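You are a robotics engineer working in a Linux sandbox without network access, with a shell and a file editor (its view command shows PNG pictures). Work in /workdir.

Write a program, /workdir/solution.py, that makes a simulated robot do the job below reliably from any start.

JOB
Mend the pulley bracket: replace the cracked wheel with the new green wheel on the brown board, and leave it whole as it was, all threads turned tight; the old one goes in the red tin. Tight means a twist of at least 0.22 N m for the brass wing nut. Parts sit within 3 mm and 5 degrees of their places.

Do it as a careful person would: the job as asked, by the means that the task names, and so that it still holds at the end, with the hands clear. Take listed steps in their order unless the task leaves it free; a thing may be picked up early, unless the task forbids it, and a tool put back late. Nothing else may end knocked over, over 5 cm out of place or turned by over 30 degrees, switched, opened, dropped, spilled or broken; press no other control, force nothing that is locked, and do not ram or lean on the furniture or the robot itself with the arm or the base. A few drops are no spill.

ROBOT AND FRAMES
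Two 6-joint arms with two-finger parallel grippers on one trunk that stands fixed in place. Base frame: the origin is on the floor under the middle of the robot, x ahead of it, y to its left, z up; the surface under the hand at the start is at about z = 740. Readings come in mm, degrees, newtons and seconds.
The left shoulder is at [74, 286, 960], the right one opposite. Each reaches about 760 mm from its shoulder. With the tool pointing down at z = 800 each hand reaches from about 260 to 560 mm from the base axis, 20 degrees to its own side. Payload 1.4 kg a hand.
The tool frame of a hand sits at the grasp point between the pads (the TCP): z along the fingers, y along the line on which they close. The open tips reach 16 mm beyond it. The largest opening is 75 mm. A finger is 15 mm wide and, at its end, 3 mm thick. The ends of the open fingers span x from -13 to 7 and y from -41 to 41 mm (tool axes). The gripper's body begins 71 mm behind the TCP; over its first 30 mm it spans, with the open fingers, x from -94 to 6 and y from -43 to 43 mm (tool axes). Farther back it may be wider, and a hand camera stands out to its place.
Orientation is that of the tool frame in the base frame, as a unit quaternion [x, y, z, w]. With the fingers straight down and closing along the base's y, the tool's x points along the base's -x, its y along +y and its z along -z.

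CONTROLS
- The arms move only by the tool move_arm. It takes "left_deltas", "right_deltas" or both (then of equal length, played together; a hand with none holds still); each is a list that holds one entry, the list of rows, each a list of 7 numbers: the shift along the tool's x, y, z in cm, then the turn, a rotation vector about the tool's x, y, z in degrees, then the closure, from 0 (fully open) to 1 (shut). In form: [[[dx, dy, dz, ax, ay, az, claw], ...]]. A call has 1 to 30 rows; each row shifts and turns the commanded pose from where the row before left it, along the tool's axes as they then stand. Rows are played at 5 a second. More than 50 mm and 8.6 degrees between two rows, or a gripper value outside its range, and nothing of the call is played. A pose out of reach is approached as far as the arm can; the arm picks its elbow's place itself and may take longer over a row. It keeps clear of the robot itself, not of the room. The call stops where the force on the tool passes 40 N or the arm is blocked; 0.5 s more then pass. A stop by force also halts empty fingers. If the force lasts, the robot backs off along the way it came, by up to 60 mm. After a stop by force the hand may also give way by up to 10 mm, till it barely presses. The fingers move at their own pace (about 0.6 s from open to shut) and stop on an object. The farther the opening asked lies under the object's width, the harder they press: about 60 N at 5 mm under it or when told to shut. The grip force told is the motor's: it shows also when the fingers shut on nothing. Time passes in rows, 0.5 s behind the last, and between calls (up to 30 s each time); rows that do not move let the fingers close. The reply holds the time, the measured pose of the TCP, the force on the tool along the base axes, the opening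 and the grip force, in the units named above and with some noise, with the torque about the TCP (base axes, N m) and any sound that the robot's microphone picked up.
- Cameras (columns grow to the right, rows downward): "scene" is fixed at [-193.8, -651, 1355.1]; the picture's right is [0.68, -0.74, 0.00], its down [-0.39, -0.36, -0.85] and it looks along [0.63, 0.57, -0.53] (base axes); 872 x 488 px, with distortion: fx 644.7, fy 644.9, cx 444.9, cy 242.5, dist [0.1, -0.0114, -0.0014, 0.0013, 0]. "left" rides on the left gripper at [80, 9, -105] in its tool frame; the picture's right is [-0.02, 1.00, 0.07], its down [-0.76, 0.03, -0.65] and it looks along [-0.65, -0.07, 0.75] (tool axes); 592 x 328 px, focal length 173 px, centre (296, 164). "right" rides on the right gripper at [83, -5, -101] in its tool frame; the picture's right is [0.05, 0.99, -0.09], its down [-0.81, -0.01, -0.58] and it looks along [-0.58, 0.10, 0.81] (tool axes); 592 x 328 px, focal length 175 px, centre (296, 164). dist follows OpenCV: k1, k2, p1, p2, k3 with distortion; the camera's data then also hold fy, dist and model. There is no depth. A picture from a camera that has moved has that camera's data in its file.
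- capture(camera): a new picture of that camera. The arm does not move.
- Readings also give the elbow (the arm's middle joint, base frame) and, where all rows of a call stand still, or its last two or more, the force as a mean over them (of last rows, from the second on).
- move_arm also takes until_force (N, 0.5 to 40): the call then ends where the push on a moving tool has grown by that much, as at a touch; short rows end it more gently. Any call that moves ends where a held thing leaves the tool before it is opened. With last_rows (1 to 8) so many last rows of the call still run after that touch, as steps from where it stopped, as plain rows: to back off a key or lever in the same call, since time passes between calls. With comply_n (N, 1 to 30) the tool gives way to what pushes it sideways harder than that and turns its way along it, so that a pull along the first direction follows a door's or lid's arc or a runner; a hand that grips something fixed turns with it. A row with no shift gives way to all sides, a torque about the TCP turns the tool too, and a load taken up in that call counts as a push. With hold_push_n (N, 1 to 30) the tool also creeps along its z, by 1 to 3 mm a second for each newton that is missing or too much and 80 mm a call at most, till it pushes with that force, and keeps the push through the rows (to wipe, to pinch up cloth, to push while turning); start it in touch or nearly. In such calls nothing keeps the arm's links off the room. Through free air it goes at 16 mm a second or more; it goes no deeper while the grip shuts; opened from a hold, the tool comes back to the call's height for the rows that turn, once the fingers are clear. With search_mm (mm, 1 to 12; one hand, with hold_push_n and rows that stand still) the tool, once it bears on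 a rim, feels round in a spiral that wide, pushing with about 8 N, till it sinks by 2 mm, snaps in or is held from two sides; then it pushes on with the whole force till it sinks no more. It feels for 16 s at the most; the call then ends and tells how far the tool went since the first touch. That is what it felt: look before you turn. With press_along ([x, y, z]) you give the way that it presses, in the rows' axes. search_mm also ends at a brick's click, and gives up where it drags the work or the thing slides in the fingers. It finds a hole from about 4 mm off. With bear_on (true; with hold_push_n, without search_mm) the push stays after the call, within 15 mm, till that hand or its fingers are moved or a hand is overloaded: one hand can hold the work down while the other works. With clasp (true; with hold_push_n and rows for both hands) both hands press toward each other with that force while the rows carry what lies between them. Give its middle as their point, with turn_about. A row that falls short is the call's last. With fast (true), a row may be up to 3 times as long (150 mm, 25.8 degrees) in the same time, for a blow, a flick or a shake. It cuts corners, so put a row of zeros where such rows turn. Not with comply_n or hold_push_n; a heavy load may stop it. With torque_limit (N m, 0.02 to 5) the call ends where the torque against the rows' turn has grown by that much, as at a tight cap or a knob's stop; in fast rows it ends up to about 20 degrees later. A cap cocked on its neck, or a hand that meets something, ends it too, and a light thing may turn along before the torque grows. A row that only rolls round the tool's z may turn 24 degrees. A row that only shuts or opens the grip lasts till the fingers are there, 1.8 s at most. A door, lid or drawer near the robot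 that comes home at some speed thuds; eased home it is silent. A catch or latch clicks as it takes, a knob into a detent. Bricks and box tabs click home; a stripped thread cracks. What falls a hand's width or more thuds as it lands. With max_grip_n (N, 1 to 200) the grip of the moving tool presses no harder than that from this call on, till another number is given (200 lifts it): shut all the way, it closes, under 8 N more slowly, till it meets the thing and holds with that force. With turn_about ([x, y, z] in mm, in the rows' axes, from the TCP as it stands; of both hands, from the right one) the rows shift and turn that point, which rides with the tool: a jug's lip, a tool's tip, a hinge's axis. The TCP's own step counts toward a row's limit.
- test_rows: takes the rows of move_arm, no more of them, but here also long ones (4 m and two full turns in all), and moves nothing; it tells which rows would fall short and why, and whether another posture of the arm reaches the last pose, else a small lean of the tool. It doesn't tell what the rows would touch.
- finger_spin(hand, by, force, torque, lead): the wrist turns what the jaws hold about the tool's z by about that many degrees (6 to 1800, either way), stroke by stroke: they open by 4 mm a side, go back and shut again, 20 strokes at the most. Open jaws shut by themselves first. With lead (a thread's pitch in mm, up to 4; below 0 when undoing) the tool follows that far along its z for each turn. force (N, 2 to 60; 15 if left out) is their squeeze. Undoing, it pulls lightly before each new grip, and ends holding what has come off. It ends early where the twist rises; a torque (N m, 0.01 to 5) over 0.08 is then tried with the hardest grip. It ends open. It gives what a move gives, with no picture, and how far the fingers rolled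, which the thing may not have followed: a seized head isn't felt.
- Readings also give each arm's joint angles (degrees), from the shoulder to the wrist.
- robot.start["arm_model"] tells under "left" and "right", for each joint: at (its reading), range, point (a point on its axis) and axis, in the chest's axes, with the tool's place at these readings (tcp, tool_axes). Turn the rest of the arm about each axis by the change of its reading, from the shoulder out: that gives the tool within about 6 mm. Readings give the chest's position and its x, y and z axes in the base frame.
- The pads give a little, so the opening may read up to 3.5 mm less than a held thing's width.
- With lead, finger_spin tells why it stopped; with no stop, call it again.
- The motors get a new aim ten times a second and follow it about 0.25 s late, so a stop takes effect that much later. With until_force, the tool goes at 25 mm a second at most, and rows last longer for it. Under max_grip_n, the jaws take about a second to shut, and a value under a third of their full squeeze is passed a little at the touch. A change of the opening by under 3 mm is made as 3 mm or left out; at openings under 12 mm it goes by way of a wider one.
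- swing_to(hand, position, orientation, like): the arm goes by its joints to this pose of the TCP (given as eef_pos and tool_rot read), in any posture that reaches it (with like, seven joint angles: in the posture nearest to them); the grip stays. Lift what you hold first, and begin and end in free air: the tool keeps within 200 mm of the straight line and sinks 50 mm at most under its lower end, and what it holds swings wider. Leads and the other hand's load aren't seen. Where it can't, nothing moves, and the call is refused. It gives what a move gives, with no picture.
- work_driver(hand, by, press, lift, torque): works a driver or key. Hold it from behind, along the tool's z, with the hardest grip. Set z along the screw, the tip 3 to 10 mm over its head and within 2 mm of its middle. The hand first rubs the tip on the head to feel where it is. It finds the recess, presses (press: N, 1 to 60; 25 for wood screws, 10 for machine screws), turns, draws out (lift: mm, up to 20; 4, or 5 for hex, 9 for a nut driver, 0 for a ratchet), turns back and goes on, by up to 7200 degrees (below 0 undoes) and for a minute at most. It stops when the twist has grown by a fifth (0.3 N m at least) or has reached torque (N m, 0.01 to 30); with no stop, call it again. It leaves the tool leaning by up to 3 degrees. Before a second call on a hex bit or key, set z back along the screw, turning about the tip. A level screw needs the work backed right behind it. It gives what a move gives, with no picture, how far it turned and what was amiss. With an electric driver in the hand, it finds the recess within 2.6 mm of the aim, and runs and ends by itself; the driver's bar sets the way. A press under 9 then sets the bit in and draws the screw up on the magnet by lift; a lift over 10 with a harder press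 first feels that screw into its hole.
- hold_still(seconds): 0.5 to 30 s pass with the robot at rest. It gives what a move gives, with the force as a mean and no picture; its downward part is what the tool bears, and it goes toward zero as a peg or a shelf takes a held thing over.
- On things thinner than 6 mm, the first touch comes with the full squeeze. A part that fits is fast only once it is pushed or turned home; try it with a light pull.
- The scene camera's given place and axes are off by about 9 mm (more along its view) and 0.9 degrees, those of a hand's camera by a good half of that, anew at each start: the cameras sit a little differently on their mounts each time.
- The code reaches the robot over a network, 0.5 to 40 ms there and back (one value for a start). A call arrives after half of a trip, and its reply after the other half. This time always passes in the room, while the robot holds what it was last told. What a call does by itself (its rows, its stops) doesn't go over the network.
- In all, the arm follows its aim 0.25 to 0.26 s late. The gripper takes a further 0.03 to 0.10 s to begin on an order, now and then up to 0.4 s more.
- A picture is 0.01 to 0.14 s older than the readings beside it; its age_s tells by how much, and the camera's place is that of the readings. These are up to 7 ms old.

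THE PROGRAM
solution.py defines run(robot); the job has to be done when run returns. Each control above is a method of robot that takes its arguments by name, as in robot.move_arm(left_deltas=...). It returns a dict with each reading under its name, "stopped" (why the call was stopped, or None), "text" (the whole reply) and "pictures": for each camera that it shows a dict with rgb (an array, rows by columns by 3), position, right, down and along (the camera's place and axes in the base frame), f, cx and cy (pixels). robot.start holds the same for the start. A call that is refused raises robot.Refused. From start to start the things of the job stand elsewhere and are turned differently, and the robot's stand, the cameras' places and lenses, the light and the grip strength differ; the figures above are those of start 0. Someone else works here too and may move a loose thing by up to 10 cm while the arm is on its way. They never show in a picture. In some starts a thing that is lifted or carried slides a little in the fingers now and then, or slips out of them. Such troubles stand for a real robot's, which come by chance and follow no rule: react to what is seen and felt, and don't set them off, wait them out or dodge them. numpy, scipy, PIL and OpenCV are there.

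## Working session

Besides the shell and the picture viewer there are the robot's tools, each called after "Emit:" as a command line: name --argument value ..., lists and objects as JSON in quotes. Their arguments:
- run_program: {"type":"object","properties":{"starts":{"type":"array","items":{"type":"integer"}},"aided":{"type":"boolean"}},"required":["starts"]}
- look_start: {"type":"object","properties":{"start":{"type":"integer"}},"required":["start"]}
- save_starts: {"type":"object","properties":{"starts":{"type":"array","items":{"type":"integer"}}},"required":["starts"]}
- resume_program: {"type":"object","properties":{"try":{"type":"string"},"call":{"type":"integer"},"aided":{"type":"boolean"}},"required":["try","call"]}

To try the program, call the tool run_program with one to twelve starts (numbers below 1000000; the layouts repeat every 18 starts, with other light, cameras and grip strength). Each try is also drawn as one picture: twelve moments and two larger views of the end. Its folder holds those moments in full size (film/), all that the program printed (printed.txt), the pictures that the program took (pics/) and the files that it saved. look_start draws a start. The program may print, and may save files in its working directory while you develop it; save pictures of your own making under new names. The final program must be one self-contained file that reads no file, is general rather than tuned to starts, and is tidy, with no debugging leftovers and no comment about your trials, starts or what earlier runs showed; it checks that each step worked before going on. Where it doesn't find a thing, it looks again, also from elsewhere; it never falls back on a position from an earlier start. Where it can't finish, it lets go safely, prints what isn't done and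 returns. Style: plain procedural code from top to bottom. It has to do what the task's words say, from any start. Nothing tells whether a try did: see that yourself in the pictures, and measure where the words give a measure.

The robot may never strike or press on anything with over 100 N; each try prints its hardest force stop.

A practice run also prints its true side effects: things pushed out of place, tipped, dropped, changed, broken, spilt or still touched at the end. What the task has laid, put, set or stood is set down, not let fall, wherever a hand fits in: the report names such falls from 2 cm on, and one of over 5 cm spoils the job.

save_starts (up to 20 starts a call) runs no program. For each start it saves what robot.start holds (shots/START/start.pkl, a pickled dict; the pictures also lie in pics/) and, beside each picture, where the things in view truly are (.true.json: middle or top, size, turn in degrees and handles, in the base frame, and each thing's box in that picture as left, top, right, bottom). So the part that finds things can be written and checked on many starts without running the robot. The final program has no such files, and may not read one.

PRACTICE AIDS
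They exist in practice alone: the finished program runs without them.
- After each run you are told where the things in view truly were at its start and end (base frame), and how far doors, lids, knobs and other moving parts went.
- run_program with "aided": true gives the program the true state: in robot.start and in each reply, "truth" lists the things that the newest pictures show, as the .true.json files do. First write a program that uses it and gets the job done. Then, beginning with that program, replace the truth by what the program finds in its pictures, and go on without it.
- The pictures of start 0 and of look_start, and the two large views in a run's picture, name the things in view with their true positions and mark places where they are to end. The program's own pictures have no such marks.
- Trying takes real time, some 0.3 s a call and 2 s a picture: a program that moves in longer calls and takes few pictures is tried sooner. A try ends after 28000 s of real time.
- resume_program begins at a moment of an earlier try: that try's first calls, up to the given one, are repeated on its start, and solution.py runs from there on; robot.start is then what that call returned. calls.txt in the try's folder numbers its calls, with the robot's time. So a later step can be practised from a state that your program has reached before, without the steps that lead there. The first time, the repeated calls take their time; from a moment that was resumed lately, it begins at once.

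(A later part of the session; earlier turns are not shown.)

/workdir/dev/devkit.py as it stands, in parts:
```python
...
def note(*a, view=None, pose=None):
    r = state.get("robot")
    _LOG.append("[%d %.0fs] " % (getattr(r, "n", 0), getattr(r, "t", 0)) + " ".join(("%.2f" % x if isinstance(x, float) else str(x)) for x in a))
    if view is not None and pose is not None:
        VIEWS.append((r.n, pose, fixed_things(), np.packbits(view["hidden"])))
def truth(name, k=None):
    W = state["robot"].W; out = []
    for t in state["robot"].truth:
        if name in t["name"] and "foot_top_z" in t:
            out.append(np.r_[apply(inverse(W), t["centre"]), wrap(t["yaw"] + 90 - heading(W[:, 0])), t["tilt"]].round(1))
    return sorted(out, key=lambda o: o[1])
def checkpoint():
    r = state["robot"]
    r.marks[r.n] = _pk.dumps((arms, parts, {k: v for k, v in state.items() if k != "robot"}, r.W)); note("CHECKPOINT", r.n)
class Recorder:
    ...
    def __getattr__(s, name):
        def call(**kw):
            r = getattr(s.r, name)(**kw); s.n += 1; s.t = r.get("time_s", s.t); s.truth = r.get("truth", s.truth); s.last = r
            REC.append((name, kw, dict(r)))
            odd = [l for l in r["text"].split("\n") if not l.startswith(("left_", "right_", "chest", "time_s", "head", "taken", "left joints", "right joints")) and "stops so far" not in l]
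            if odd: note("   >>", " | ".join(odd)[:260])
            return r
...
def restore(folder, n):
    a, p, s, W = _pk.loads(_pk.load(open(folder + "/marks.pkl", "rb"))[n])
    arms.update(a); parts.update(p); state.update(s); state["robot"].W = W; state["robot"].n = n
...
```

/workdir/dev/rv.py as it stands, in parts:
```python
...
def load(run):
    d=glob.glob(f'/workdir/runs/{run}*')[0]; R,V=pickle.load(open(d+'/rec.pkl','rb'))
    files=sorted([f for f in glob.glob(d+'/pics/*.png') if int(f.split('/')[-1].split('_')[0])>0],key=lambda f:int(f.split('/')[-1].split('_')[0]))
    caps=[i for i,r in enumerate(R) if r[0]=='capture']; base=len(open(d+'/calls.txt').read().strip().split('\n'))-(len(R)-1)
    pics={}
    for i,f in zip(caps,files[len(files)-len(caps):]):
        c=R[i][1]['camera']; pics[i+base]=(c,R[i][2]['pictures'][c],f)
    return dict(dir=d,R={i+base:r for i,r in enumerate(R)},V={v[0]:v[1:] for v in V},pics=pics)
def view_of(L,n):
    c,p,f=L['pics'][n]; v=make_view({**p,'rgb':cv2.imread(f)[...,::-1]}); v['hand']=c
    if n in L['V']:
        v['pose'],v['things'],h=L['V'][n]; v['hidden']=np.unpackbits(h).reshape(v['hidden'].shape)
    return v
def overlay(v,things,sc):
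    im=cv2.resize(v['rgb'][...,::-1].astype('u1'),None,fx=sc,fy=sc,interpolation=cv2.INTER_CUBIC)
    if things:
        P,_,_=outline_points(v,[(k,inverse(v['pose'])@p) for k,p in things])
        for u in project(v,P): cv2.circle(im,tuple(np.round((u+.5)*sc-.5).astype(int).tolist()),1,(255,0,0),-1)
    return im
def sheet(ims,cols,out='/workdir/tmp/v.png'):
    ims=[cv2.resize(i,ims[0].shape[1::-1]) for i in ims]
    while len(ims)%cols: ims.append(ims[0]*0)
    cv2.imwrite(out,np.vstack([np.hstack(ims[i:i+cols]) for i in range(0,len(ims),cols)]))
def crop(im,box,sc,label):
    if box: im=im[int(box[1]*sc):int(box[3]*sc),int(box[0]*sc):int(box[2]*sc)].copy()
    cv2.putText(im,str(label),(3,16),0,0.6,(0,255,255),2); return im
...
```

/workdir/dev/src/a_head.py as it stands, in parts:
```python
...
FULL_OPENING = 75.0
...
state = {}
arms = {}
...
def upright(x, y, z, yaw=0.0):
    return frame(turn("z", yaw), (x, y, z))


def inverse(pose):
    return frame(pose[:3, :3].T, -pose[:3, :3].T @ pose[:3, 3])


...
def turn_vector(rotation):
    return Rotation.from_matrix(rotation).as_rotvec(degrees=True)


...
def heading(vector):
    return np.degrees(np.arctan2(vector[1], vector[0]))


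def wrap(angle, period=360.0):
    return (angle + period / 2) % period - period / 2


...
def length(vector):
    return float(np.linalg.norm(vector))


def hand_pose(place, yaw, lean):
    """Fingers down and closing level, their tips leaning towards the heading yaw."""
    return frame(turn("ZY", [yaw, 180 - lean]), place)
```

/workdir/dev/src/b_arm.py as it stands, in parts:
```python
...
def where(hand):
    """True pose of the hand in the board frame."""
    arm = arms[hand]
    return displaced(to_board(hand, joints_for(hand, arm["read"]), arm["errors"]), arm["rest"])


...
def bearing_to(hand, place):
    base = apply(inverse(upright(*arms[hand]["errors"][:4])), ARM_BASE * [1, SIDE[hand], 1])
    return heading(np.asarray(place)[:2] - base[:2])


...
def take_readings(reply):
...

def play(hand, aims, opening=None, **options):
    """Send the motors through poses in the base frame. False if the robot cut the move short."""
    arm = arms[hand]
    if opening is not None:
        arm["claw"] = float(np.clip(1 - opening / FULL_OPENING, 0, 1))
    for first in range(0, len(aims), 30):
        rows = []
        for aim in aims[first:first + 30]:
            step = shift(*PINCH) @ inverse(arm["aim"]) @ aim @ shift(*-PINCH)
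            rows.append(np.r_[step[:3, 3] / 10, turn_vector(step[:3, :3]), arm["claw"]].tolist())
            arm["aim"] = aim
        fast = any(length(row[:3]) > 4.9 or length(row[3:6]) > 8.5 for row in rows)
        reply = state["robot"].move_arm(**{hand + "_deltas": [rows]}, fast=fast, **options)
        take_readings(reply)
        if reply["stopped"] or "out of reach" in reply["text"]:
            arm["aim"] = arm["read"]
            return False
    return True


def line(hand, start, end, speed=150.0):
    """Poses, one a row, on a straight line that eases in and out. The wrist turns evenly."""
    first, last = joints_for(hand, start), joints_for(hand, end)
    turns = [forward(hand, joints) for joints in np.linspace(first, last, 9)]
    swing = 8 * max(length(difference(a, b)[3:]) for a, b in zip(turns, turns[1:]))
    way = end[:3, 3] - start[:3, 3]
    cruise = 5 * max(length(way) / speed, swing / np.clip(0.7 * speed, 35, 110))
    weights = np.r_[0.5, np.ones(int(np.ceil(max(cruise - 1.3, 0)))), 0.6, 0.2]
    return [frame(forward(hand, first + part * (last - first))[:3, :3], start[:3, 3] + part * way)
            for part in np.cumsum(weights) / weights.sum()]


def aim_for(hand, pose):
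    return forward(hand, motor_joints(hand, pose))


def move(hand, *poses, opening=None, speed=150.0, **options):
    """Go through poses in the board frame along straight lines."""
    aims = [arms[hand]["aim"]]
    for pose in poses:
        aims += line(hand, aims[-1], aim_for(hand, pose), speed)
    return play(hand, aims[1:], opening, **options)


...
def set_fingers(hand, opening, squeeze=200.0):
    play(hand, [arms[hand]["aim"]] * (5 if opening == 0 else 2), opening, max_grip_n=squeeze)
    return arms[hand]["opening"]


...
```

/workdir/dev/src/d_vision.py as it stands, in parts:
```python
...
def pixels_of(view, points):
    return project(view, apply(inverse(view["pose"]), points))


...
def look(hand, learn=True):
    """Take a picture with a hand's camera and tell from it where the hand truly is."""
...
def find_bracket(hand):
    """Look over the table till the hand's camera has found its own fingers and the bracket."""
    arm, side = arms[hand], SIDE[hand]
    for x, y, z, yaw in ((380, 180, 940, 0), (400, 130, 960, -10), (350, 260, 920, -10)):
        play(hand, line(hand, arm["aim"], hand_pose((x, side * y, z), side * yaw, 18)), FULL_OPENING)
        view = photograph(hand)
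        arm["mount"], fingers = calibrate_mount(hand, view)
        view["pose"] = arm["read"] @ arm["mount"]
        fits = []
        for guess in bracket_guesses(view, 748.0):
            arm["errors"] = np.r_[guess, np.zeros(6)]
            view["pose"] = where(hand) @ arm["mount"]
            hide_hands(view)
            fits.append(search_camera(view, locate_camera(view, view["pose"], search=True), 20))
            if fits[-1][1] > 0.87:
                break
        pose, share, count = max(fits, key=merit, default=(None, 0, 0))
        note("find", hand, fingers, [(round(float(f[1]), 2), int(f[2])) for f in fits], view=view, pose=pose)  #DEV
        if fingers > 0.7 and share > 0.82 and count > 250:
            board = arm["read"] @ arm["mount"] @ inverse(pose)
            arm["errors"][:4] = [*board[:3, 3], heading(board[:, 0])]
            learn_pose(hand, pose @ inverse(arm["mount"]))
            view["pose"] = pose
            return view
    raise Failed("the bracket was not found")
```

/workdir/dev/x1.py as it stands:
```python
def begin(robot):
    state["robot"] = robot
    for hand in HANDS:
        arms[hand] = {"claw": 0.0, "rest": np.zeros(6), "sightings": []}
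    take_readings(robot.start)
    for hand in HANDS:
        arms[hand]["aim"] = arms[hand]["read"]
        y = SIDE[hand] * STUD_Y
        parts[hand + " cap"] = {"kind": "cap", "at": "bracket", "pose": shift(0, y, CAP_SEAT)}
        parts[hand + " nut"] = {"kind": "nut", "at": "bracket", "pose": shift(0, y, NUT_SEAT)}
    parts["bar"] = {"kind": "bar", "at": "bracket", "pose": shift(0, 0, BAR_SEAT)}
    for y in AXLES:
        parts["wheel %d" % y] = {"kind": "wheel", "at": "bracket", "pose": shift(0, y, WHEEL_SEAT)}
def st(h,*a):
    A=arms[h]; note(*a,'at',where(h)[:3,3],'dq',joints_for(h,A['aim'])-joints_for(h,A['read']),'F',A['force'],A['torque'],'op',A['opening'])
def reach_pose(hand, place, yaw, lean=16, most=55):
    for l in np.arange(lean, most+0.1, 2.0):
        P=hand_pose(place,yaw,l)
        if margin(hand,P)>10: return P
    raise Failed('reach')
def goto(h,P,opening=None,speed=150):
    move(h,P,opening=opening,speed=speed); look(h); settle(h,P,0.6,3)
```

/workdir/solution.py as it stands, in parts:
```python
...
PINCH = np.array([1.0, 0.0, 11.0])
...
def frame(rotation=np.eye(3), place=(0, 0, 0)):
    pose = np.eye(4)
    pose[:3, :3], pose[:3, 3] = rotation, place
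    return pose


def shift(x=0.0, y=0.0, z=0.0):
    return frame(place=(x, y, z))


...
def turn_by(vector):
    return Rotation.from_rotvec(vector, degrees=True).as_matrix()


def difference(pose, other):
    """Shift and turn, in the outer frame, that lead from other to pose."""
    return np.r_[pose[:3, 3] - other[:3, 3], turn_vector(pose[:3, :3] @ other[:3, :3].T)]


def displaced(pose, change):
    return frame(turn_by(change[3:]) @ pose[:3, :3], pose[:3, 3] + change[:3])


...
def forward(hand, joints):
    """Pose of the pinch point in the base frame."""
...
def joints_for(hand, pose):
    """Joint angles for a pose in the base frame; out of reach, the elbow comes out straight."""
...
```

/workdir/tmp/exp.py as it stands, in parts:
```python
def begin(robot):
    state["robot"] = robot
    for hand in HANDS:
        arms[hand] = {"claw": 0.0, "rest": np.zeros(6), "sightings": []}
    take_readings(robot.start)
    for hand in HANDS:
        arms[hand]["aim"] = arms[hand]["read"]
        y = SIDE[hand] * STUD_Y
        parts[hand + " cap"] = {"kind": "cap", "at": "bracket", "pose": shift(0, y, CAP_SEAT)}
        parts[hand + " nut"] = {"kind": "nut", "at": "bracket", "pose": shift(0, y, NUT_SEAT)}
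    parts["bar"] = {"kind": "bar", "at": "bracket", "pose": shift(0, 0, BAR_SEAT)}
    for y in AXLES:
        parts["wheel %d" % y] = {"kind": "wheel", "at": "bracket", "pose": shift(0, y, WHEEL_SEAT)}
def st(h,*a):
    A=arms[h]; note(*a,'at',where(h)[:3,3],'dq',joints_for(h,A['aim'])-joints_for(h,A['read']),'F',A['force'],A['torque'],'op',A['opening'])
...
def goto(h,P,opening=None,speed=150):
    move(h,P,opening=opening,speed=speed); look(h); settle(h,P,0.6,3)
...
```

```bash
cd /workdir && dev/lg 013 200 | grep -v CHECKP | tail -n +8
```

```text
[109 155s] 0 [-1 -155.1 48 176.4 0] [-0.88 -155.79 66.22] [0.1 0.1 -1.9]
[110 160s] 1 [-1 -155.1 49 -3.6 0] [-0.62 -155.59 65.76] [3.9 2 -0.7]
[111 164s] 2 [-1 -155.1 49 -179.6 0] [-1.09 -156.83 67.47] [-0.2 -0.1 -2.1]
[112 169s] 3 [-1 -155.1 49 1.4 0] [-0.48 -156.07 66.71] [-0.6 0 -0.9]
[113 174s] 4 [-1 -155.1 49 -179.6 0] [-0.05 -154.61 65.83] [-3.8 -1.6 -0.9]
[114 178s] 5 [-1 -155.1 49 6.4 0] [-0.99 -156.11 67.5] [-3.4 -1.8 -0.4]
[115 183s] 6 [-1 -155.1 49 -177.6 0] [-0.54 -156.67 66.13] [3.8 1.2 -1.4]
[116 188s] 7 [-1 -155.1 49 2.4 0] [-1.15 -156.2 64.63] [1.3 0 -2.1]
[117 193s] 8 [-1 -155.1 49 -25.6 0] [16.66 -149.56 65.4] [1.9 1.3 -2.3]
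[118 197s] 9 [-2 -155.1 49 -25.6 0] [15.41 -149.24 67.25] [6.7 3.1 -1.4]
[119 197s] look right 0.83 424 [2.42 1.33 -1.39 0.23 -0.37 -0.04]
[120 202s] 10 [-2 -155.1 49 -25.6 0] [15.89 -148.3 65.09] [2.7 0.9 -1.5]
[121 207s] 11 [-2 -155.1 49 -25.6 0] [15.6 -149.5 65.19] [7.5 4.6 -3.5]
[122 212s] 12 [-2 -155.1 49 -25.6 0] [15.25 -150.02 66.53] [5.4 1.9 -3.8]
[123 216s] 13 [-2 -155.1 49 -25.6 0] [14.88 -149.04 65.14] [3.6 1.4 -3.5]
[124 221s] 14 [-3 -155 49 -25.6 0] [15.17 -150.11 64.5] [3.4 2.3 -2.5]
[125 226s] 15 [-3 -155 49 -25.6 0] [14.64 -149.46 65.07] [2.5 0.7 -2.4]
[126 230s] 16 [-3 -155 49 -25.6 0] [14.58 -149.01 63.99] [8.6 4.7 -2.8]
[127 235s] 17 [-3 -156 49 -25.6 0] [13.93 -149.12 65.28] [4.8 3.1 -3.9]
[128 240s] 18 [-4 -156 49 -25.6 0] [14.41 -150.45 64.93] [8 2.6 -1.7]
[129 245s] 19 [-4 -156 49 -25.6 0] [14.09 -149.48 63.28] [3.9 1.7 -3.3]
[130 245s] look right 0.85 430 [4.8 0.83 -1.27 0.16 -0.29 0.09]
[131 250s] 20 [-4 -156 49 -25.6 0] [13.69 -149 63.1] [3.7 3.3 -3.4]
[132 254s] 21 [-4 -156 49 -25.6 0] [13.21 -149.44 65.14] [3.2 2.9 -4]
[133 259s] 22 [-5 -155.9 49 -25.6 0] [13.97 -150.51 62.34] [2.2 0.7 -2.8]
[134 264s] 23 [-5 -155.9 49 -25.6 0] [13.29 -150.53 63.45] [2.5 1.4 -2.8]
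[135 268s] 24 [-5 -155.9 49 -25.6 0] [13.37 -149.94 62.44] [3.9 1.2 -1]
[136 273s] 25 [-5 -155.9 49 -25.6 0] [13.22 -150.81 63.18] [0.9 1.2 -2.2]
[137 278s] 26 [-6 -155.9 49 -25.6 0] [13.23 -150.72 63.45] [7.1 3.2 -4.2]
[138 283s] 27 [-6 -155.9 49 -25.6 0] [12.62 -150.41 63.75] [8.2 3.9 -2.9]
[139 287s] 28 [-6 -155.9 49 -25.6 0] [12.2 -150.66 62.8] [-0.7 -0.7 -2]
[140 292s] 29 [-6 -155.9 49 -25.6 0] [12.41 -151.15 62.94] [8.1 4.4 -2.1]
[141 292s] look right 0.83 430 [6.67 2.58 -1.77 0.32 -0.29 0.43]
[142 297s] 30 [-7 -155.8 49 -25.6 0] [11.64 -150.32 63.55] [3.1 0.6 -4.1]
[143 302s] 31 [-7 -155.8 49 -25.6 0] [11.59 -151.75 62.96] [-2 -0.3 -1]
[144 307s] 32 [-7 -155.8 49 -25.6 0] [11.53 -150.59 62.47] [8.1 3.8 -2.6]
[145 312s] 33 [-7 -155.8 49 -25.6 0] [11.53 -150.64 61.48] [-0.8 0.1 -2.9]
[146 316s] 34 [-8 -155.8 49 -25.6 0] [11.58 -151.05 61.41] [6.9 3.4 -3.3]
[147 321s] 35 [-8 -155.8 49 -25.6 0] [11.16 -150.95 60.53] [1.5 1.2 -2.2]
[148 326s] 36 [-8.1 -156.8 49 -26.6 0] [10.55 -151.06 62.09] [0.9 0.9 -3.7]
[149 330s] 37 [-8.1 -156.8 49 -26.6 0] [10.22 -150.91 61.37] [2.9 2.1 -3.8]
[150 335s] 38 [-9.1 -156.7 49 -26.6 0] [11.06 -151.96 60.27] [2.4 1.4 -2.2]
[151 340s] 39 [-9.1 -156.7 49 -26.6 0] [10.7 -151.85 59.85] [1.9 1.3 -0.7]
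[152 340s] look right 0.84 426 [9.12 3.18 -1.35 0.17 -0.34 0.71]
[153 345s] 40 [-9.1 -156.7 49 -26.6 0] [10.14 -151.52 60.38] [1.7 -0.2 0.5]
[154 350s] 41 [-9.1 -156.7 49 -26.6 0] [10.28 -151.86 59.74] [1.3 1.1 -2.2]
[155 354s] 42 [-10.1 -156.7 49 -26.6 0] [9.95 -152.07 60.2] [3.1 2.4 -0.9]
[156 359s] 43 [-10.1 -156.7 49 -26.6 0] [12.61 -149.39 59.21] [5.8 2.3 -1]
[157 364s] 44 [-9.1 -156.7 49 -169.6 0] [-6.66 -159.33 59.29] [-1.1 -1.5 -0.4]
[158 369s] 45 [-8.1 -156.8 50 -64.6 6] [-9.97 -151.8 59.16] [0.4 3.9 0.4]
[159 373s] 46 [-9.1 -156.7 50 -64.6 6] [-10.43 -151.75 59.42] [-0.9 2.2 0.2]
[160 378s] 47 [-10.1 -156.7 49 116.4 0] [21.41 -147.7 61.96] [7.6 5.7 -2.3]
[161 383s] 48 [-10.2 -158.7 49 -150.6 0] [4.39 -142.41 57.67] [1.1 4.2 -2.8]
[162 388s] 49 [-10.2 -158.7 50 -64.6 6] [-10.6 -151.67 57.67] [2.6 4.8 1.3]
[163 388s] look right 0.82 523 [8.05 4.97 -1.41 0.47 0.07 0.91]
[164 393s] 50 [-11.1 -157.7 49 118.4 0] [20.18 -146.52 60.04] [5.4 2.4 -2.5]
[165 398s] 51 [-12.2 -158.6 49 118.4 0] [20.15 -147.39 59.25] [3 0.8 -3.7]
[166 402s] 52 [-12.2 -158.6 49 118.4 0] [19.24 -146.65 58.95] [6.1 4.1 -3.1]
[167 407s] 53 [-12.2 -158.6 48 32.4 0] [9.1 -156.53 58.04] [7.2 3.6 -2.9]
[168 412s] 54 [-12.2 -158.6 49 -171.6 0] [-8.08 -160.52 56.61] [3.4 2.4 -1.4]
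[169 416s] 55 [-12.2 -158.6 49 -174.6 0] [-7.61 -161.62 55.39] [2.1 1.6 -2.2]
[169 416s] real 1062.92 cpu 3.09
```

```bash
cd /workdir
head -c 600 runs/013_start8/calls.txt; echo; sed -n 110p runs/013_start8/calls.txt | head -c 400; cat > dev/t5.py <<'E'
import sys,pickle; sys.path.insert(0,'/workdir')
from solution import *
def data(run,hand,upto):
    R,_=pickle.load(open(f'/workdir/runs/{run}/rec.pkl','rb'))
    tcp=lambda r: frame(Rotation.from_quat(r[hand+'_tool_rot']).as_matrix(),r[hand+'_eef_pos'])
    T0=tcp(R[0][2]); M=np.eye(4); out=[]
    for n,(name,kw,r) in enumerate(R[1:upto],1):
        if name!='move_arm': continue
        if hand+'_deltas' not in kw: continue
        for row in kw[hand+'_deltas'][0]: M=M@frame(turn_by(row[3:6]),np.array(row[:3])*10)
        q=joints_for(hand,tcp(r)@shift(*PINCH)); here=forward(hand,q)@shift(*-PINCH)
        w=np.r_[np.array(r[hand+'_wrist_force'])/1000,np.radians(r[hand+'_ft_torque'])]
        tau=-np.array([difference(forward(hand,q+s)@shift(*-PINCH),here)@w for s in 0.01*np.eye(6)])/np.radians(0.01)
        out.append((n,M.copy(),q,tau))
    return T0,out
for run,hand,upto in (('006_start8','left',36),('007_start8','left',57),('007_start8','right',57)):
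    T0,D=data(run,hand,upto)
    def dq(p): return np.array([joints_for(hand,displaced(T0,p[:6])@M@shift(*PINCH))-q for n,M,q,t in D])
    tau=np.array([d[3] for d in D])
    r=least_squares(lambda p:(dq(p)-np.degrees(tau*p[6:])).ravel(),np.r_[np.zeros(6),np.ones(6)*.02])
    print(run,hand,r.x[:6],'K',1/r.x[6:],'rms',r.fun.reshape(-1,6).std(0))
    if hand=='right':
        for d,a,t in list(zip(D,dq(r.x),tau))[8:24]: print(d[0],a,t)
E
python3 dev/t5.py
```

```text
1 1.7 s move_arm
2 1.8 s capture
3 5.0 s move_arm
4 5.0 s capture
5 7.1 s move_arm
6 7.1 s capture
7 9.3 s move_arm
8 9.3 s capture
9 11.4 s move_arm
10 11.4 s capture
11 13.7 s move_arm
12 13.7 s capture
13 15.9 s move_arm
14 15.9 s capture
15 17.2 s move_arm
16 18.3 s move_arm
17 19.4 s move_arm
18 21.4 s move_arm
19 21.4 s capture
20 22.6 s move_arm
21 23.9 s move_arm
22 24.0 s capture
23 25.2 s move_arm
24 26.4 s move_arm
25 27.6 s move_arm
26 29.1 s move_arm
27 29.1 s capture
28 30.4 s move_arm
29 31.5 s move_arm
30 32.6 s move_arm
31 33.7 s move_arm
32 34.9 s move_arm
33 36.0 s move_arm

110 159.5 s move_arm
006_start8 left [ 0.61 -0.7   0.56  0.2   0.23 -0.07] K [-2555.77   383.55   560.08    81.26  1241.22    29.86] rms [0.09 0.2  0.29 0.86 0.14 0.14]
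007_start8 left [ 0.46  0.54  0.27  0.03  0.07 -0.07] K [-445.55  478.17  480.51  -85.2   270.97  -45.47] rms [0.12 0.14 0.18 0.33 0.17 0.2 ]
007_start8 right [ 0.84 -0.69 -0.46  0.02 -0.06  0.06] K [ 723.62  398.44  734.42 2276.78  176.04   23.95] rms [0.1  0.19 0.28 0.52 0.17 0.43]
28 [-0.08 -0.04  0.07 -0.3   0.    0.06] [ 0.1  -0.6  -1.8  -1.34 -0.06  0.17]
29 [-0.05 -0.34  0.57 -0.51 -0.19 -0.02] [ 0.05 -0.41 -0.9  -0.62  0.04  0.09]
30 [-0.08 -0.28  0.28 -0.38 -0.31 -0.03] [-0.09 -0.13  0.67  0.67  0.04 -0.03]
34 [-0.04  0.03  0.12 -0.15 -0.13 -0.11] [ 0.57  1.76  1.37  0.38 -0.26 -0.  ]
35 [ 0.06  0.05 -0.18  0.3  -0.05 -0.02] [ 0.16 -0.13  1.07  0.98 -0.15 -0.04]
36 [-0.05 -0.19 -0.22  0.5  -0.18 -0.1 ] [ 0.28 -1.06 -0.07  0.43 -0.2  -0.04]
37 [-0.09 -0.31 -0.34  0.75 -0.2  -0.14] [-0.27 -3.13 -1.78 -0.12 -0.01  0.02]
38 [-0.   -0.66 -0.17  0.73 -0.06 -0.09] [-0.36 -4.37 -2.95 -0.55  0.06  0.06]
39 [ 0.05 -0.8  -0.29  1.   -0.05 -0.04] [-0.14 -4.71 -2.89 -0.36  0.01  0.02]
40 [ 0.03 -0.97 -0.56  1.44 -0.05 -0.06] [ 0.07 -6.69 -3.53  0.05 -0.09 -0.01]
41 [ 0.04 -0.06 -0.14  0.37 -0.06 -0.03] [-0.11 -0.11  0.29  0.34  0.06 -0.06]
42 [ 0.06 -0.02 -0.14  0.13  0.06 -0.04] [ 0.26 -0.63 -0.39 -0.04 -0.11  0.04]
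43 [-0.01 -0.11  0.03  0.04  0.03 -0.12] [-0.2  -0.44 -0.36 -0.1   0.07  0.  ]
44 [-0.01 -0.24 -0.    0.16 -0.06 -0.1 ] [ 0.1  -0.54 -0.29  0.    0.    0.  ]
47 [-0.06 -0.24  0.19 -0.31 -0.21 -0.33] [-0.29  0.18  0.73  0.49  0.13 -0.09]
48 [-0.07  0.07  0.52 -0.7  -0.07 -0.12] [ 0.16  0.15  0.15  0.07 -0.1   0.01]
```

```bash
cd /workdir && python3 - <<'E'
import pickle,numpy as np
R,_=pickle.load(open('runs/006_start8/rec.pkl','rb'))
for n in list(range(22,38))+list(range(55,73)):
    name,kw,r=R[n]
    if name=='move_arm':
        h=[k for k in kw if 'deltas' in k][0][:-7]; rows=np.array(kw[h+'_deltas'][0])
        print(n,h[0],len(rows),rows[:,:3].sum(0).round(2),r[h+'_eef_pos'],r[h+'_wrist_force'],r['time_s'])
print(R[60][2]['text']); print(R[60][2].keys())
E
```

```text
22 l 3 [-0.  0. -0.] [370.7, 217.6, 773.1] [0.6, 0.4, 0.9] 24.6
23 l 3 [0.07 0.   0.19] [370.3, 217.4, 771.4] [0.7, 0.6, 0.8] 25.7
24 l 3 [-0.  0. -0.] [370.3, 217.4, 771.5] [0.0, 0.3, 1.8] 26.8
25 l 3 [0.07 0.   0.19] [370.2, 217.5, 770.9] [-4.5, 1.0, 10.8] 27.9
26 l 3 [ 0.  0. -0.] [370.2, 217.5, 770.9] [-4.0, 0.5, 10.9] 29.1
27 l 3 [0.07 0.   0.19] [370.1, 217.5, 770.5] [-4.8, 1.8, 15.4] 30.2
28 l 3 [0. 0. 0.] [370.1, 217.5, 770.5] [-3.1, 2.0, 15.7] 31.3
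29 l 3 [0.07 0.   0.19] [370.1, 218.6, 770.1] [-5.0, 0.2, 22.7] 32.4
30 l 3 [0. 0. 0.] [370.1, 218.6, 770.1] [-4.1, 0.7, 23.3] 33.5
32 l 3 [0.07 0.   0.19] [369.5, 217.5, 769.7] [-4.9, 1.5, 28.9] 34.8
33 l 3 [0. 0. 0.] [369.5, 217.5, 769.7] [-5.6, 0.6, 28.5] 35.9
34 l 3 [0.14 0.01 0.37] [367.8, 218.2, 766.2] [-5.7, 1.3, 33.8] 37.0
35 l 3 [ 0.  0. -0.] [367.8, 218.2, 766.2] [-6.8, 1.2, 34.3] 38.2
36 l 3 [0.21 0.01 0.56] [370.0, 218.5, 770.2] [-4.9, 1.7, 19.9] 39.0
37 l 3 [0. 0. 0.] [370.1, 218.5, 770.2] [-4.4, 2.0, 19.5] 40.1
55 r 3 [ 0.15 -0.02  0.37] [380.9, -78.3, 778.4] [-0.7, 0.9, 1.4] 58.5
56 r 3 [-0.  0. -0.] [380.9, -78.3, 778.4] [1.0, -0.8, 1.3] 59.6
57 r 3 [ 0.08 -0.01  0.18] [382.0, -78.9, 775.7] [-0.8, -1.5, 2.5] 60.8
58 r 3 [-0.  0. -0.] [382.0, -78.9, 775.7] [-1.4, -1.5, 2.7] 61.9
59 r 3 [ 0.08 -0.01  0.18] [381.2, -78.4, 775.1] [-1.6, -1.3, 5.8] 63.0
60 r 3 [-0.  0. -0.] [381.2, -78.4, 775.1] [-1.3, -0.5, 6.1] 64.1
61 r 3 [ 0.08 -0.01  0.18] [380.9, -78.5, 774.2] [-3.3, -1.2, 12.6] 65.2
62 r 3 [-0.  0. -0.] [380.9, -78.5, 774.2] [-1.5, -0.8, 12.9] 66.3
63 r 3 [ 0.08 -0.01  0.18] [381.4, -79.0, 773.9] [-5.3, -2.4, 15.8] 67.5
64 r 3 [-0.  0. -0.] [381.4, -79.0, 773.9] [-3.0, -2.3, 16.2] 68.6
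66 r 3 [ 0.08 -0.01  0.18] [380.9, -78.9, 773.2] [-3.9, -2.3, 23.0] 69.8
67 r 3 [-0.  0. -0.] [380.9, -78.9, 773.2] [-3.5, -1.6, 23.2] 70.9
68 r 3 [ 0.15 -0.02  0.37] [380.3, -79.1, 771.3] [-5.7, -3.8, 30.4] 72.0
69 r 3 [-0.  0. -0.] [380.3, -79.1, 771.3] [-6.9, -3.9, 30.3] 73.2
70 r 3 [ 0.23 -0.04  0.55] [379.5, -80.6, 767.8] [-8.0, -4.3, 36.6] 74.3
71 r 3 [-0.  0. -0.] [379.5, -80.6, 767.8] [-7.4, -4.3, 37.3] 75.4
72 r 3 [ 0.38 -0.06  0.92] [381.0, -78.7, 773.8] [-4.8, -3.2, 16.4] 76.2
time_s: 64.1
left_eef_pos: [368.0, 216.9, 858.0]
left_tool_rot: [-0.019, 0.984, -0.004, 0.175]
left_wrist_force: [0.1, 0.6, -1.8]
left_mean force: [0.35, 0.19, -1.13]
left_ft_torque: [-0.04, 0.0, -0.03]
left_opening: 20.3
left_grip_force: 0.0
left_joint angles: [15.5, 8.2, 0.0, 124.5, 27.8, 95.2, 16.9]
left_elbow: [115.9, 284.1, 1221.1]
right_eef_pos: [381.2, -78.4, 775.1]
right_tool_rot: [0.011, 0.98, 0.032, 0.196]
right_wrist_force: [-1.3, -0.5, 6.1]
right_mean force: [-1.56, -1.31, 5.93]
right_ft_torque: [-0.07, 0.07, 0.02]
right_opening: 19.6
right_grip_force: 0.7
right_joint angles: [35.2, 30.7, 0.0, 116.3, 12.4, 100.0, 34.6]
right_elbow: [185.9, -210.7, 1187.1]
right joints allow a turn about the tool's z of: [80.0, -160.0]
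chest position: [-0.0, 0.1, 960.1]
chest axes: [[1.0, 0.0, 0.0001], [0.0, 1.0, 0.0], [-0.0001, 0.0, 1.0]]
head pan, tilt: [8.3, 58.3]
stops so far: 2, the hardest at 51 N
dict_keys(['stopped', 'text', 'time_s', 'left_eef_pos', 'left_tool_rot', 'left_wrist_force', 'left_mean force', 'left_ft_torque', 'left_opening', 'left_grip_force', 'left_joint angles', 'left_elbow', 'right_eef_pos', 'right_tool_rot', 'right_wrist_force', 'right_mean force', 'right_ft_torque', 'right_opening', 'right_grip_force', 'right_joint angles', 'right_elbow', "right joints allow a turn about the tool's z of", 'chest position', 'chest axes', 'head pan, tilt', 'stops so far', 'truth', 'pictures'])
```

```bash
cd /workdir && python3 - <<'E'
p='dev/src/b_arm.py'; s=open(p).read()
a=s.index('def play('); b=s.index('def line(')
s=s[:a]+'''def row_to(hand, aim):
    arm = arms[hand]
    step = shift(*PINCH) @ inverse(arm["aim"]) @ aim @ shift(*-PINCH)
    way, spin = step[:3, 3].round(1), turn_vector(step[:3, :3]).round(1)
    arm["aim"] = arm["aim"] @ shift(*-PINCH) @ frame(turn_by(spin), way) @ shift(*PINCH)
    return np.r_[way / 10, spin, 1 - arm["gap"] / FULL_OPENING].tolist()


def play(tracks, **options):
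    """Send each hand's motors through its poses in the base frame. False if that was cut short."""
    for first in range(0, max(map(len, tracks.values())), 30):
        deltas = {hand + "_deltas": [[row_to(hand, aim) for aim in aims[first:first + 30]]]
                  for hand, aims in tracks.items()}
        fast = any(length(row[:3]) > 4.9 or length(row[3:6]) > 8.5
                   for rows, in deltas.values() for row in rows)
        reply = state["robot"].move_arm(**deltas, fast=fast, **options)
        take_readings(reply)
        if reply["stopped"] or "out of reach" in reply["text"]:
            for hand in tracks:
                arms[hand]["aim"] = arms[hand]["read"]
            return False
    return True


'''+s[b:]
s=s.replace('''    return play(hand, aims[1:], opening, **options)''','''    if opening is not None:
        arms[hand]["gap"] = opening
    return play({hand: aims[1:]}, **options)''')
s=s.replace('''    play(hand, [arms[hand]["aim"]] * (5 if opening == 0 else 2), opening, max_grip_n=squeeze)''','''    arms[hand]["gap"] = opening
    play({hand: [arms[hand]["aim"]] * 2}, max_grip_n=squeeze)''')
open(p,'w').write(s)
p='dev/src/d_vision.py'; s=open(p).read()
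s=s.replace('play(hand, line(hand, arm["aim"], hand_pose((x, side * y, z), side * yaw, 18)), FULL_OPENING)','play({hand: line(hand, arm["aim"], hand_pose((x, side * y, z), side * yaw, 18))})'); open(p,'w').write(s)
E
sed -i 's/"claw": 0.0/"gap": 75.0/' dev/x1.py; sed -i 's/^JOINT_STIFFNESS.*/JOINT_STIFFNESS = np.array([450.0, 450.0, 450.0, 12.0, 12.0, 12.0])/' dev/src/a_head.py
sed -i 's/"right joints"))/"right joints", "right_mean", "left_mean"))/' dev/devkit.py
cat > dev/e6.py <<'E'
def run(robot):
    restore('/workdir/runs/010_start8',102); take_readings(robot.start)
    h='right'; A=arms[h]; A['gap']=25; b=bearing_to(h,(0,-155))-A['errors'][8]
    def F(a,z,dx=0): return hand_pose((dx,-155,z),b+a,15)
    def N(): return truth('nut')[0]
    def stroke(z,s,end=102):
        up=z+23
        seq=[(a,up) for a in np.linspace(85,-100,9)[1:]]+[(-100,z+9),(-100,z)]+[(a,z) for a in np.linspace(-100,end,9)[1:]]+[(end,z),(end-17,z+6),(end-17,up)]
        ok=play({h:[aim_for(h,F(s*a,zz)) for a,zz in seq]}); note(N(),where(h)[:3,3]-[0,-155,up]); return ok
    move(h,F(85,72)); look(h)
    for z in (49,49.5,50): stroke(z,1)
    stroke(50,1,45); look(h)
    a=wrap(N()[3]+90-b,180); note(a)
    goto(h,F(a,48)); set_fingers(h,0,30); st(h,N()); look(h)
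    move(h,F(a,54),speed=30); st(h,N())
    if A['force'][2]<-5: return
    move(h,F(a,90),speed=50); st(h,N()); look(h)
    for dx in (0,1,-1,2.5):
        goto(h,F(a,82,dx),speed=50); note(dx,N())
        ok=move(h,F(a,68,dx),speed=15,until_force=3); st(h,N())
    down=(where(h)[:3,:3].T@[0,0,-1]).tolist()
    play({h:[A['aim']]*5},hold_push_n=6,search_mm=4,press_along=down); st(h,N()); A['aim']=A['read']; look(h,False)
    if N()[2]>72:
        goto(h,F(a,82,0),speed=50)
    move(h,F(a,46),speed=15,until_force=4); st(h,N())
    set_fingers(h,25); move(h,F(a,74),F(-85,74)); look(h); note(N()); checkpoint()
    for k in range(11):
        if not stroke(N()[2]+1,-1) or N()[2]<42.5: break
    checkpoint()
    if N()[2]>44: return
    for k in range(4):
        move(h,F(100,66),F(100,43))
        ok=play({h:[aim_for(h,F(a,43)) for a in np.linspace(100,-102,31)[1:]]},torque_limit=0.15); a=wrap(heading(-where(h)[:,0])-b); st(h,a,N())
        if not ok: break
        move(h,F(-85,43),F(-85,66))
    checkpoint()
    for i in range(16):
        a-=1 if i<8 else 3; move(h,F(a,43)); st(h,a,N())
E
cat dev/x1.py dev/e6.py > tmp/exp.py; dev/build.sh tmp/exp.py
```

```text
(no output)
```

Emit:
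resume_program --try "010_start8" --call 102 --aided true

```text
start 8: the program ran to its end; ended at 309 s after 75 calls; force stops 0; side effects: pulley nut2 is still touched; picture: runs/014_start8/film.png
truly, at the start (base frame, mm): green wheel middle [455.0, 168.0, 768.0], turned -87.0 degrees; green wheel middle [458.0, 102.0, 768.0], turned -87.0 degrees; green wheel middle [479.0, -275.0, 762.0], turned 173.0 degrees; green wheel middle [464.0, -30.0, 768.0], turned -87.0 degrees; keeper bar middle [460.0, 69.0, 781.0], turned -87.0 degrees; brass wing nut middle [453.0, 224.0, 795.0], turned -87.0 degrees; thread cap middle [453.0, 224.0, 818.0], turned -87.0 degrees; brass wing nut middle [467.0, -86.0, 795.0], turned -87.0 degrees; thread cap middle [467.0, -86.0, 818.0], turned -87.0 degrees; cracked wheel middle [461.0, 36.0, 768.0], turned -87.0 degrees; red tin top [398.0, 396.0, 758.0], turned 101.0 degrees; washing line bracket middle [460.0, 69.0, 789.0], turned -87.0 degrees; red tin middle [398.0, 396.0, 769.0], turned 101.0 degrees; brown board middle [420.0, 67.0, 753.0], turned -87.0 degrees; pulley bracket leaflet middle [665.0, 93.0, 878.0], turned -93.0 degrees; hall door middle [-14.0, -712.0, 1005.0], turned to 0.0 degrees (shut 0.0, open 100.0)
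truly, at the end (base frame, mm): green wheel middle [455.0, 167.0, 768.0], turned -88.0 degrees; green wheel middle [458.0, 101.0, 768.0], turned -88.0 degrees; green wheel middle [479.0, -275.0, 762.0], turned 173.0 degrees; green wheel middle [463.0, -30.0, 768.0], turned -88.0 degrees; keeper bar middle [459.0, 68.0, 781.0], turned -88.0 degrees; brass wing nut middle [453.0, 223.0, 795.0], turned -88.0 degrees; thread cap middle [453.0, 223.0, 818.0], turned -88.0 degrees; brass wing nut middle [466.0, -86.0, 795.0], turned -155.0 degrees; thread cap middle [398.0, -144.0, 762.0], turned -87.0 degrees; cracked wheel middle [460.0, 35.0, 768.0], turned -88.0 degrees; red tin top [398.0, 396.0, 758.0], turned 101.0 degrees; washing line bracket middle [459.0, 68.0, 789.0], turned -88.0 degrees; brown board middle [420.0, 67.0, 753.0], turned -87.0 degrees; red tin middle [398.0, 396.0, 769.0], turned 101.0 degrees; pulley bracket leaflet middle [665.0, 93.0, 878.0], turned -93.0 degrees
truly, parts that move: hall door turns from 0 (shut) to 100 (open) degrees: 0 at the start, 0 to 0 on the way, 0 at the end
```

```bash
cd /workdir && dev/lg 014 240 | grep -v look
```

```text
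[105 149s] [-1 -155.1 48 174.4 0] [-1.24 1.89 0.3]
[106 154s] [-1 -155.1 49 -5.6 0] [1.09 1.31 -2.38]
[107 159s] [-1 -155.1 49 176.4 0] [-0.57 -0.17 -0.13]
[108 163s] [-1 -155.1 49 -60.6 0] [-0.11 0.18 -0.45]
[109 163s] 0.28
[114 169s] [-1 -156.1 49 -60.6 0] at [0.19 -154.54 48.51] dq [0.02 0.01 0.12 -0.08 0.16 0.01] F [0.9 -0.2 0.1] [-0.02 0.03 0.01] op 15.00
[116 170s] [-1 -156.1 53 -60.6 0] at [0.83 -155.19 52.71] dq [0.06 -0.41 0.42 -0.19 -0.01 0.12] F [0.9 -0.1 -1.7] [0.01 -0.04 -0.03] op 15.00
[117 172s] [-2 -156.1 90 -60.6 0] at [0.07 -155.28 89.97] dq [0.02 -0.16 0.29 -0.31 -0.02 0.09] F [0.6 0.6 -1.8] [-0.02 -0.02 -0.01] op 15.00
[121 174s] 0 [-2 -156.1 82 -60.6 0]
[122 177s] >> stopped in row 7 (right hand): the force on the tool changed by as much as was asked; the commanded pose now lies on the row's line, as far along as the tool got
[122 177s] [-2 -156.1 67 -60.6 0] at [0.43 -154.98 67.18] dq [0 0 0 0 0 0] F [1.6 -0.5 -0.8] [-0.02 0.01 0.01] op 15.00
[127 182s] 1 [-2 -156.1 83 -60.6 0]
[128 183s] [-2 -156.1 70 -60.6 0] at [0.37 -155.75 68.89] dq [0.11 0.13 0.01 -0.28 0.15 0.01] F [0 0 0.5] [-0.02 0.05 0.03] op 15.00
[133 188s] -1 [-1 -156.1 84 -60.6 0]
[134 189s] >> stopped in row 3 (right hand): the force on the tool changed by as much as was asked; the commanded pose now lies on the row's line, as far along as the tool got
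[134 189s] [-1 -156.1 84 -60.6 0] at [-0.4 -154.68 82.55] dq [0 0 0 0 0 0] F [0.5 0.7 -1.3] [0 0.02 0.01] op 15.00
[139 194s] 2.50 [1 -156.2 81 -60.6 0]
[140 195s] >> stopped in row 3 (right hand): the force on the tool changed by as much as was asked; the commanded pose now lies on the row's line, as far along as the tool got
[140 195s] [1 -156.2 80 -60.6 0] at [2.47 -154.68 79.28] dq [0 0 0 0 0 0] F [-1.5 -1.3 -0.9] [-0.02 -0.03 -0.03] op 15.00
[141 215s] >> the right tool went since the first touch: [0.5, 0.2, -1.7]
[141 215s] [0 -155.2 49 -61.6 0] at [1.9 -154.49 44.71] dq [0.15 -2.91 -3.36 6.14 0.24 -1.1] F [-2.9 -2.3 7] [0.02 0 0.06] op 15.00
[143 216s] >> stopped in row 2 (right hand): the force on the tool changed by as much as was asked; the commanded pose now lies on the row's line, as far along as the tool got
[143 216s] [0 -155.2 49 -60.6 0] at [1.67 -153.57 45.96] dq [0 0 0 0 0 0] F [-3.5 -2.2 0.2] [0.01 0.04 0.05] op 15.00
[146 219s] [0 -155.2 49 -60.6 0]
[146 219s] CHECKPOINT 146
[147 224s] [0 -155.2 48 100.4 0] [0 -1.05 -2.27]
[148 229s] [0 -155.2 47 -91.6 0] [-1.34 -1.86 -1.51]
[149 234s] [0 -155.2 47 77.4 0] [-0.05 -0.85 -1.43]
[150 238s] [0 -155.2 46 -117.6 0] [0.78 -0.77 -1.48]
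[151 243s] [0 -155.2 45 61.4 0] [-1.63 -0.69 -2.73]
[152 248s] [0 -155.2 45 -120.6 0] [-0.38 -0.64 -2.7]
[153 253s] [0 -155.2 44 61.4 0] [0.68 -0.81 -2.96]
[154 257s] [0 -155.2 43 -118.6 0] [0.27 -1.28 -0.66]
[155 262s] [0 -155.2 43 61.4 0] [-0.59 -0.49 -2.74]
[156 267s] [0 -155.2 42 -118.6 0] [1.07 -0.92 -2.77]
[156 267s] CHECKPOINT 156
[158 277s] -102.13 [0 -155.2 42 64.4 0] at [2.96 -155.9 42.47] dq [-0.07 -0.47 0.72 -0.18 -0.81 -0.13] F [-3.2 -2.4 -0.1] [-0.04 -0.03 0.08] op 25.20
[161 290s] >> stopped in row 26 (right hand): the torque grew by the amount asked; the commanded pose is now the measured one
[161 290s] -68.48 [-1 -155.1 41 -65.6 0] at [8.08 -154.76 43.23] dq [0 0 0 0 0 0] F [2.1 0.9 2] [-0.03 -0.02 0.02] op 25.90
[161 290s] CHECKPOINT 161
[162 291s] -69.48 [-1 -155.1 41 -65.6 0] at [6.24 -154.49 42.96] dq [0.15 -0.07 0.05 1.37 -0.28 0.62] F [-0.7 -0.8 -1.8] [-0.06 0.01 0.05] op 25.90
[163 292s] -70.48 [-1 -155.1 41 -65.6 0] at [6.31 -154.58 42.95] dq [0.16 0.05 -0.19 1.71 -0.23 1.07] F [1.9 0.2 0.1] [0 0 0.08] op 25.90
[164 293s] -71.48 [-1 -155.1 41 -65.6 0] at [6.28 -154.32 43.19] dq [0.12 0.04 -0.1 1.6 -0.29 0.98] F [1.7 -1.8 -0.4] [0.05 -0.02 0.11] op 26.20
[165 294s] -72.48 [-1 -155.1 41 -65.6 0] at [6.27 -154.35 42.69] dq [0.05 0.03 -0.2 1.76 -0.46 1.12] F [-1.2 -2.5 1] [0.02 0.03 0.12] op 26.20
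[166 296s] -73.48 [-1 -155.1 41 -66.6 0] at [6.53 -154.41 43.05] dq [0.09 0.26 -0.54 2.16 -0.39 1.19] F [4.4 0.6 3.1] [-0.08 0.14 0.15] op 26.20
[167 297s] -74.48 [-1 -155.1 41 -66.6 0] at [6.88 -154.73 43.15] dq [0.17 -0.15 0.23 1.4 -0.35 1.31] F [1.7 -1.7 0.2] [0.02 0.02 0.22] op 26.20
[168 298s] -75.48 [-1 -155.1 41 -66.6 0] at [6.91 -155.12 43.16] dq [0.17 -0.03 0.04 1.57 -0.43 1.34] F [1.3 0 1.1] [-0.05 0 0.1] op 26.20
[169 299s] -76.48 [-1 -155.1 41 -66.6 0] at [6.88 -155.41 43.63] dq [0.16 0.16 -0.2 1.76 -0.55 1.4] F [5.1 1 0] [-0.01 0.1 0.14] op 26.20
[170 300s] -79.48 [-1 -155.1 41 -67.6 0] at [6.6 -156.15 43.24] dq [0.29 0.03 -0.04 1.51 -0.43 1.43] F [-2.4 -3.2 -1.3] [-0.02 0 0.24] op 26.20
[171 301s] -82.48 [-1 -155.1 41 -67.6 0] at [7 -156.36 43.64] dq [0.25 0.29 -0.42 1.9 -0.66 1.35] F [1.3 -1.6 1.7] [-0.1 0.11 0.13] op 26.20
[172 302s] -85.48 [-1 -155.1 41 -67.6 0] at [7.21 -157.03 43.99] dq [0.25 0.4 -0.53 1.98 -0.86 1.42] F [1.1 -2.4 1] [-0.01 0.14 0.15] op 26.20
[173 304s] -88.48 [-1 -155.1 41 -67.6 0] at [7.42 -158.04 44.18] dq [0.27 -0.06 0.36 0.96 -1.17 1.15] F [-0.6 -3.3 0] [-0.03 -0.01 0.04] op 26.20
[174 305s] -91.48 [-1 -155.1 41 -67.6 0] at [7.45 -158.9 43.62] dq [0.28 0.1 -0.06 1.27 -1.41 0.7] F [-2.1 -5.4 0.7] [-0.03 0.02 0.15] op 25.90
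[175 306s] -94.48 [-1 -155.1 41 -67.6 0] at [7.6 -159.3 43.73] dq [0.38 0.3 -0.4 1.68 -1.32 1.22] F [2 -3 3.3] [0.01 0.11 0.13] op 25.90
[176 308s] >> stopped in row 3 (right hand): the held thing left the tool; the commanded pose is now the measured one
[176 308s] -97.48 [-1 -155.1 41 -67.6 0] at [8.93 -162.37 44.66] dq [0 0 0 0 0 0] F [0.2 -0.7 0.5] [0.01 -0.04 0.02] op 24.80
[177 309s] -100.48 [-1 -155.1 41 -67.6 0] at [6.86 -161.3 44.63] dq [0.3 0.11 0.15 0.6 -1.99 0.62] F [2.6 -3.9 1.5] [-0.02 0.02 0.08] op 24.80
[177 309s] real 416.09 cpu 2.71
```

```bash
cd /workdir
dev/lg 014 100 | grep look | cut -c1-32 | tr '\n' ';'; cat > dev/t6.py <<'E'
import sys; sys.path.insert(0,'/workdir/dev')
from rv import *
ims=[]
for run,n,z,yaw in (('007',45,31.5,0),('007',56,31.5,0),('014',104,37.6,-15.6),('014',109,39,-60.6),('014',115,39,-60.6),('014',118,80,-60.6),('014',146,39,-60.6),('013',104,37.6,-15.6)):
    L=load(run); v=view_of(L,n); c=pixels_of(v,[0,-155,z+14]).round().astype(int); r=36
    th=[t for t in v['things'] if not (t[0] in('nut','cap') and t[1][1,3]<0)]+[('nut',upright(0,-155,z,yaw))]
    ims.append(crop(overlay(v,th if len(sys.argv)>1 else None,5),(c[0]-r,c[1]-r,c[0]+r,c[1]+r),5,n))
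sheet(ims,4)
E
python3 dev/t6.py
```

```text
[104 144s] look right 0.83 420 [;[109 163s] look right 0.83 434 [;[111 165s] look right 0.84 810 [;[115 169s] look right 0.86 811 [;[118 172s] look right 0.86 835 [;[120 173s] look right 0.86 831 [;[124 178s] look right 0.84 833 [;[130 185s] look right 0.86 836 [;[136 190s] look right 0.86 846 [;[142 215s] look right 0.88 866 [;[146 219s] look right 0.84 541 [;
```

View /workdir/tmp/v.png

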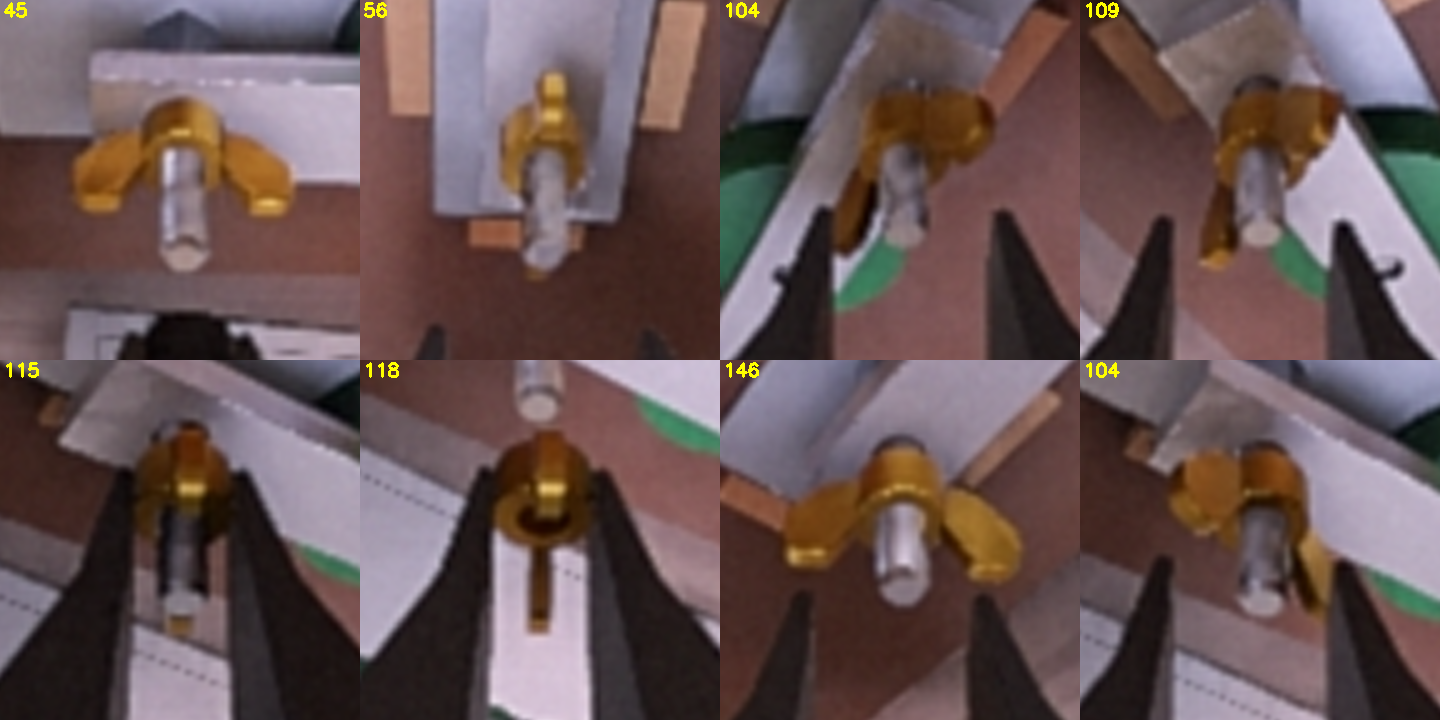

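```bash
cd /workdir && cat > dev/t7.py <<'E'
import sys; sys.path.insert(0,'/workdir/dev')
from rv import *
L=load('007'); v=view_of(L,45); c=pixels_of(v,[0,-155,45.5]).round().astype(int)
def bp(p,x):
    u=c-36+(np.array(p)+.5)/5-.5; d=v['pose'][:3,:3]@np.r_[(u-v['centre'])/v['f'],1]; e=v['pose'][:3,3]
    return (e+d*(x-e[0])/d[0]-[0,-155,31.5]).round(1)
for p in ((222,135),(250,135),(293,178),(286,202),(250,202),(222,168),(140,133),(113,133),(74,175),(80,198),(118,198)): print(bp(p,-1.75))
print('hub',bp((182,97),-8),bp((182,135),-8),bp((141,150),0),bp((223,150),0),'stud',bp((184,256),0),bp((160,220),0),bp((209,220),0))
E
python3 dev/t7.py
```

```text
[-1.8  7.4  2.8]
[-1.8 12.6  2.6]
[-1.8 19.9 14.2]
[-1.8 18.1 20.5]
[-1.8 11.7 20.7]
[-1.8  7.1 12. ]
[-1.7 -8.   2.8]
[ -1.8 -13.    3. ]
[ -1.7 -19.6  14.8]
[ -1.8 -18.3  20.7]
[ -1.8 -11.6  20.4]
hub [-8.  -0.4  0.5] [-8.  -0.5 11.1] [ 0.  -7.7  5.4] [0.  7.6 4.9] stud [-0.  -0.  32.5] [ 0.  -4.1 23.8] [ 0.   4.5 23.5]
```

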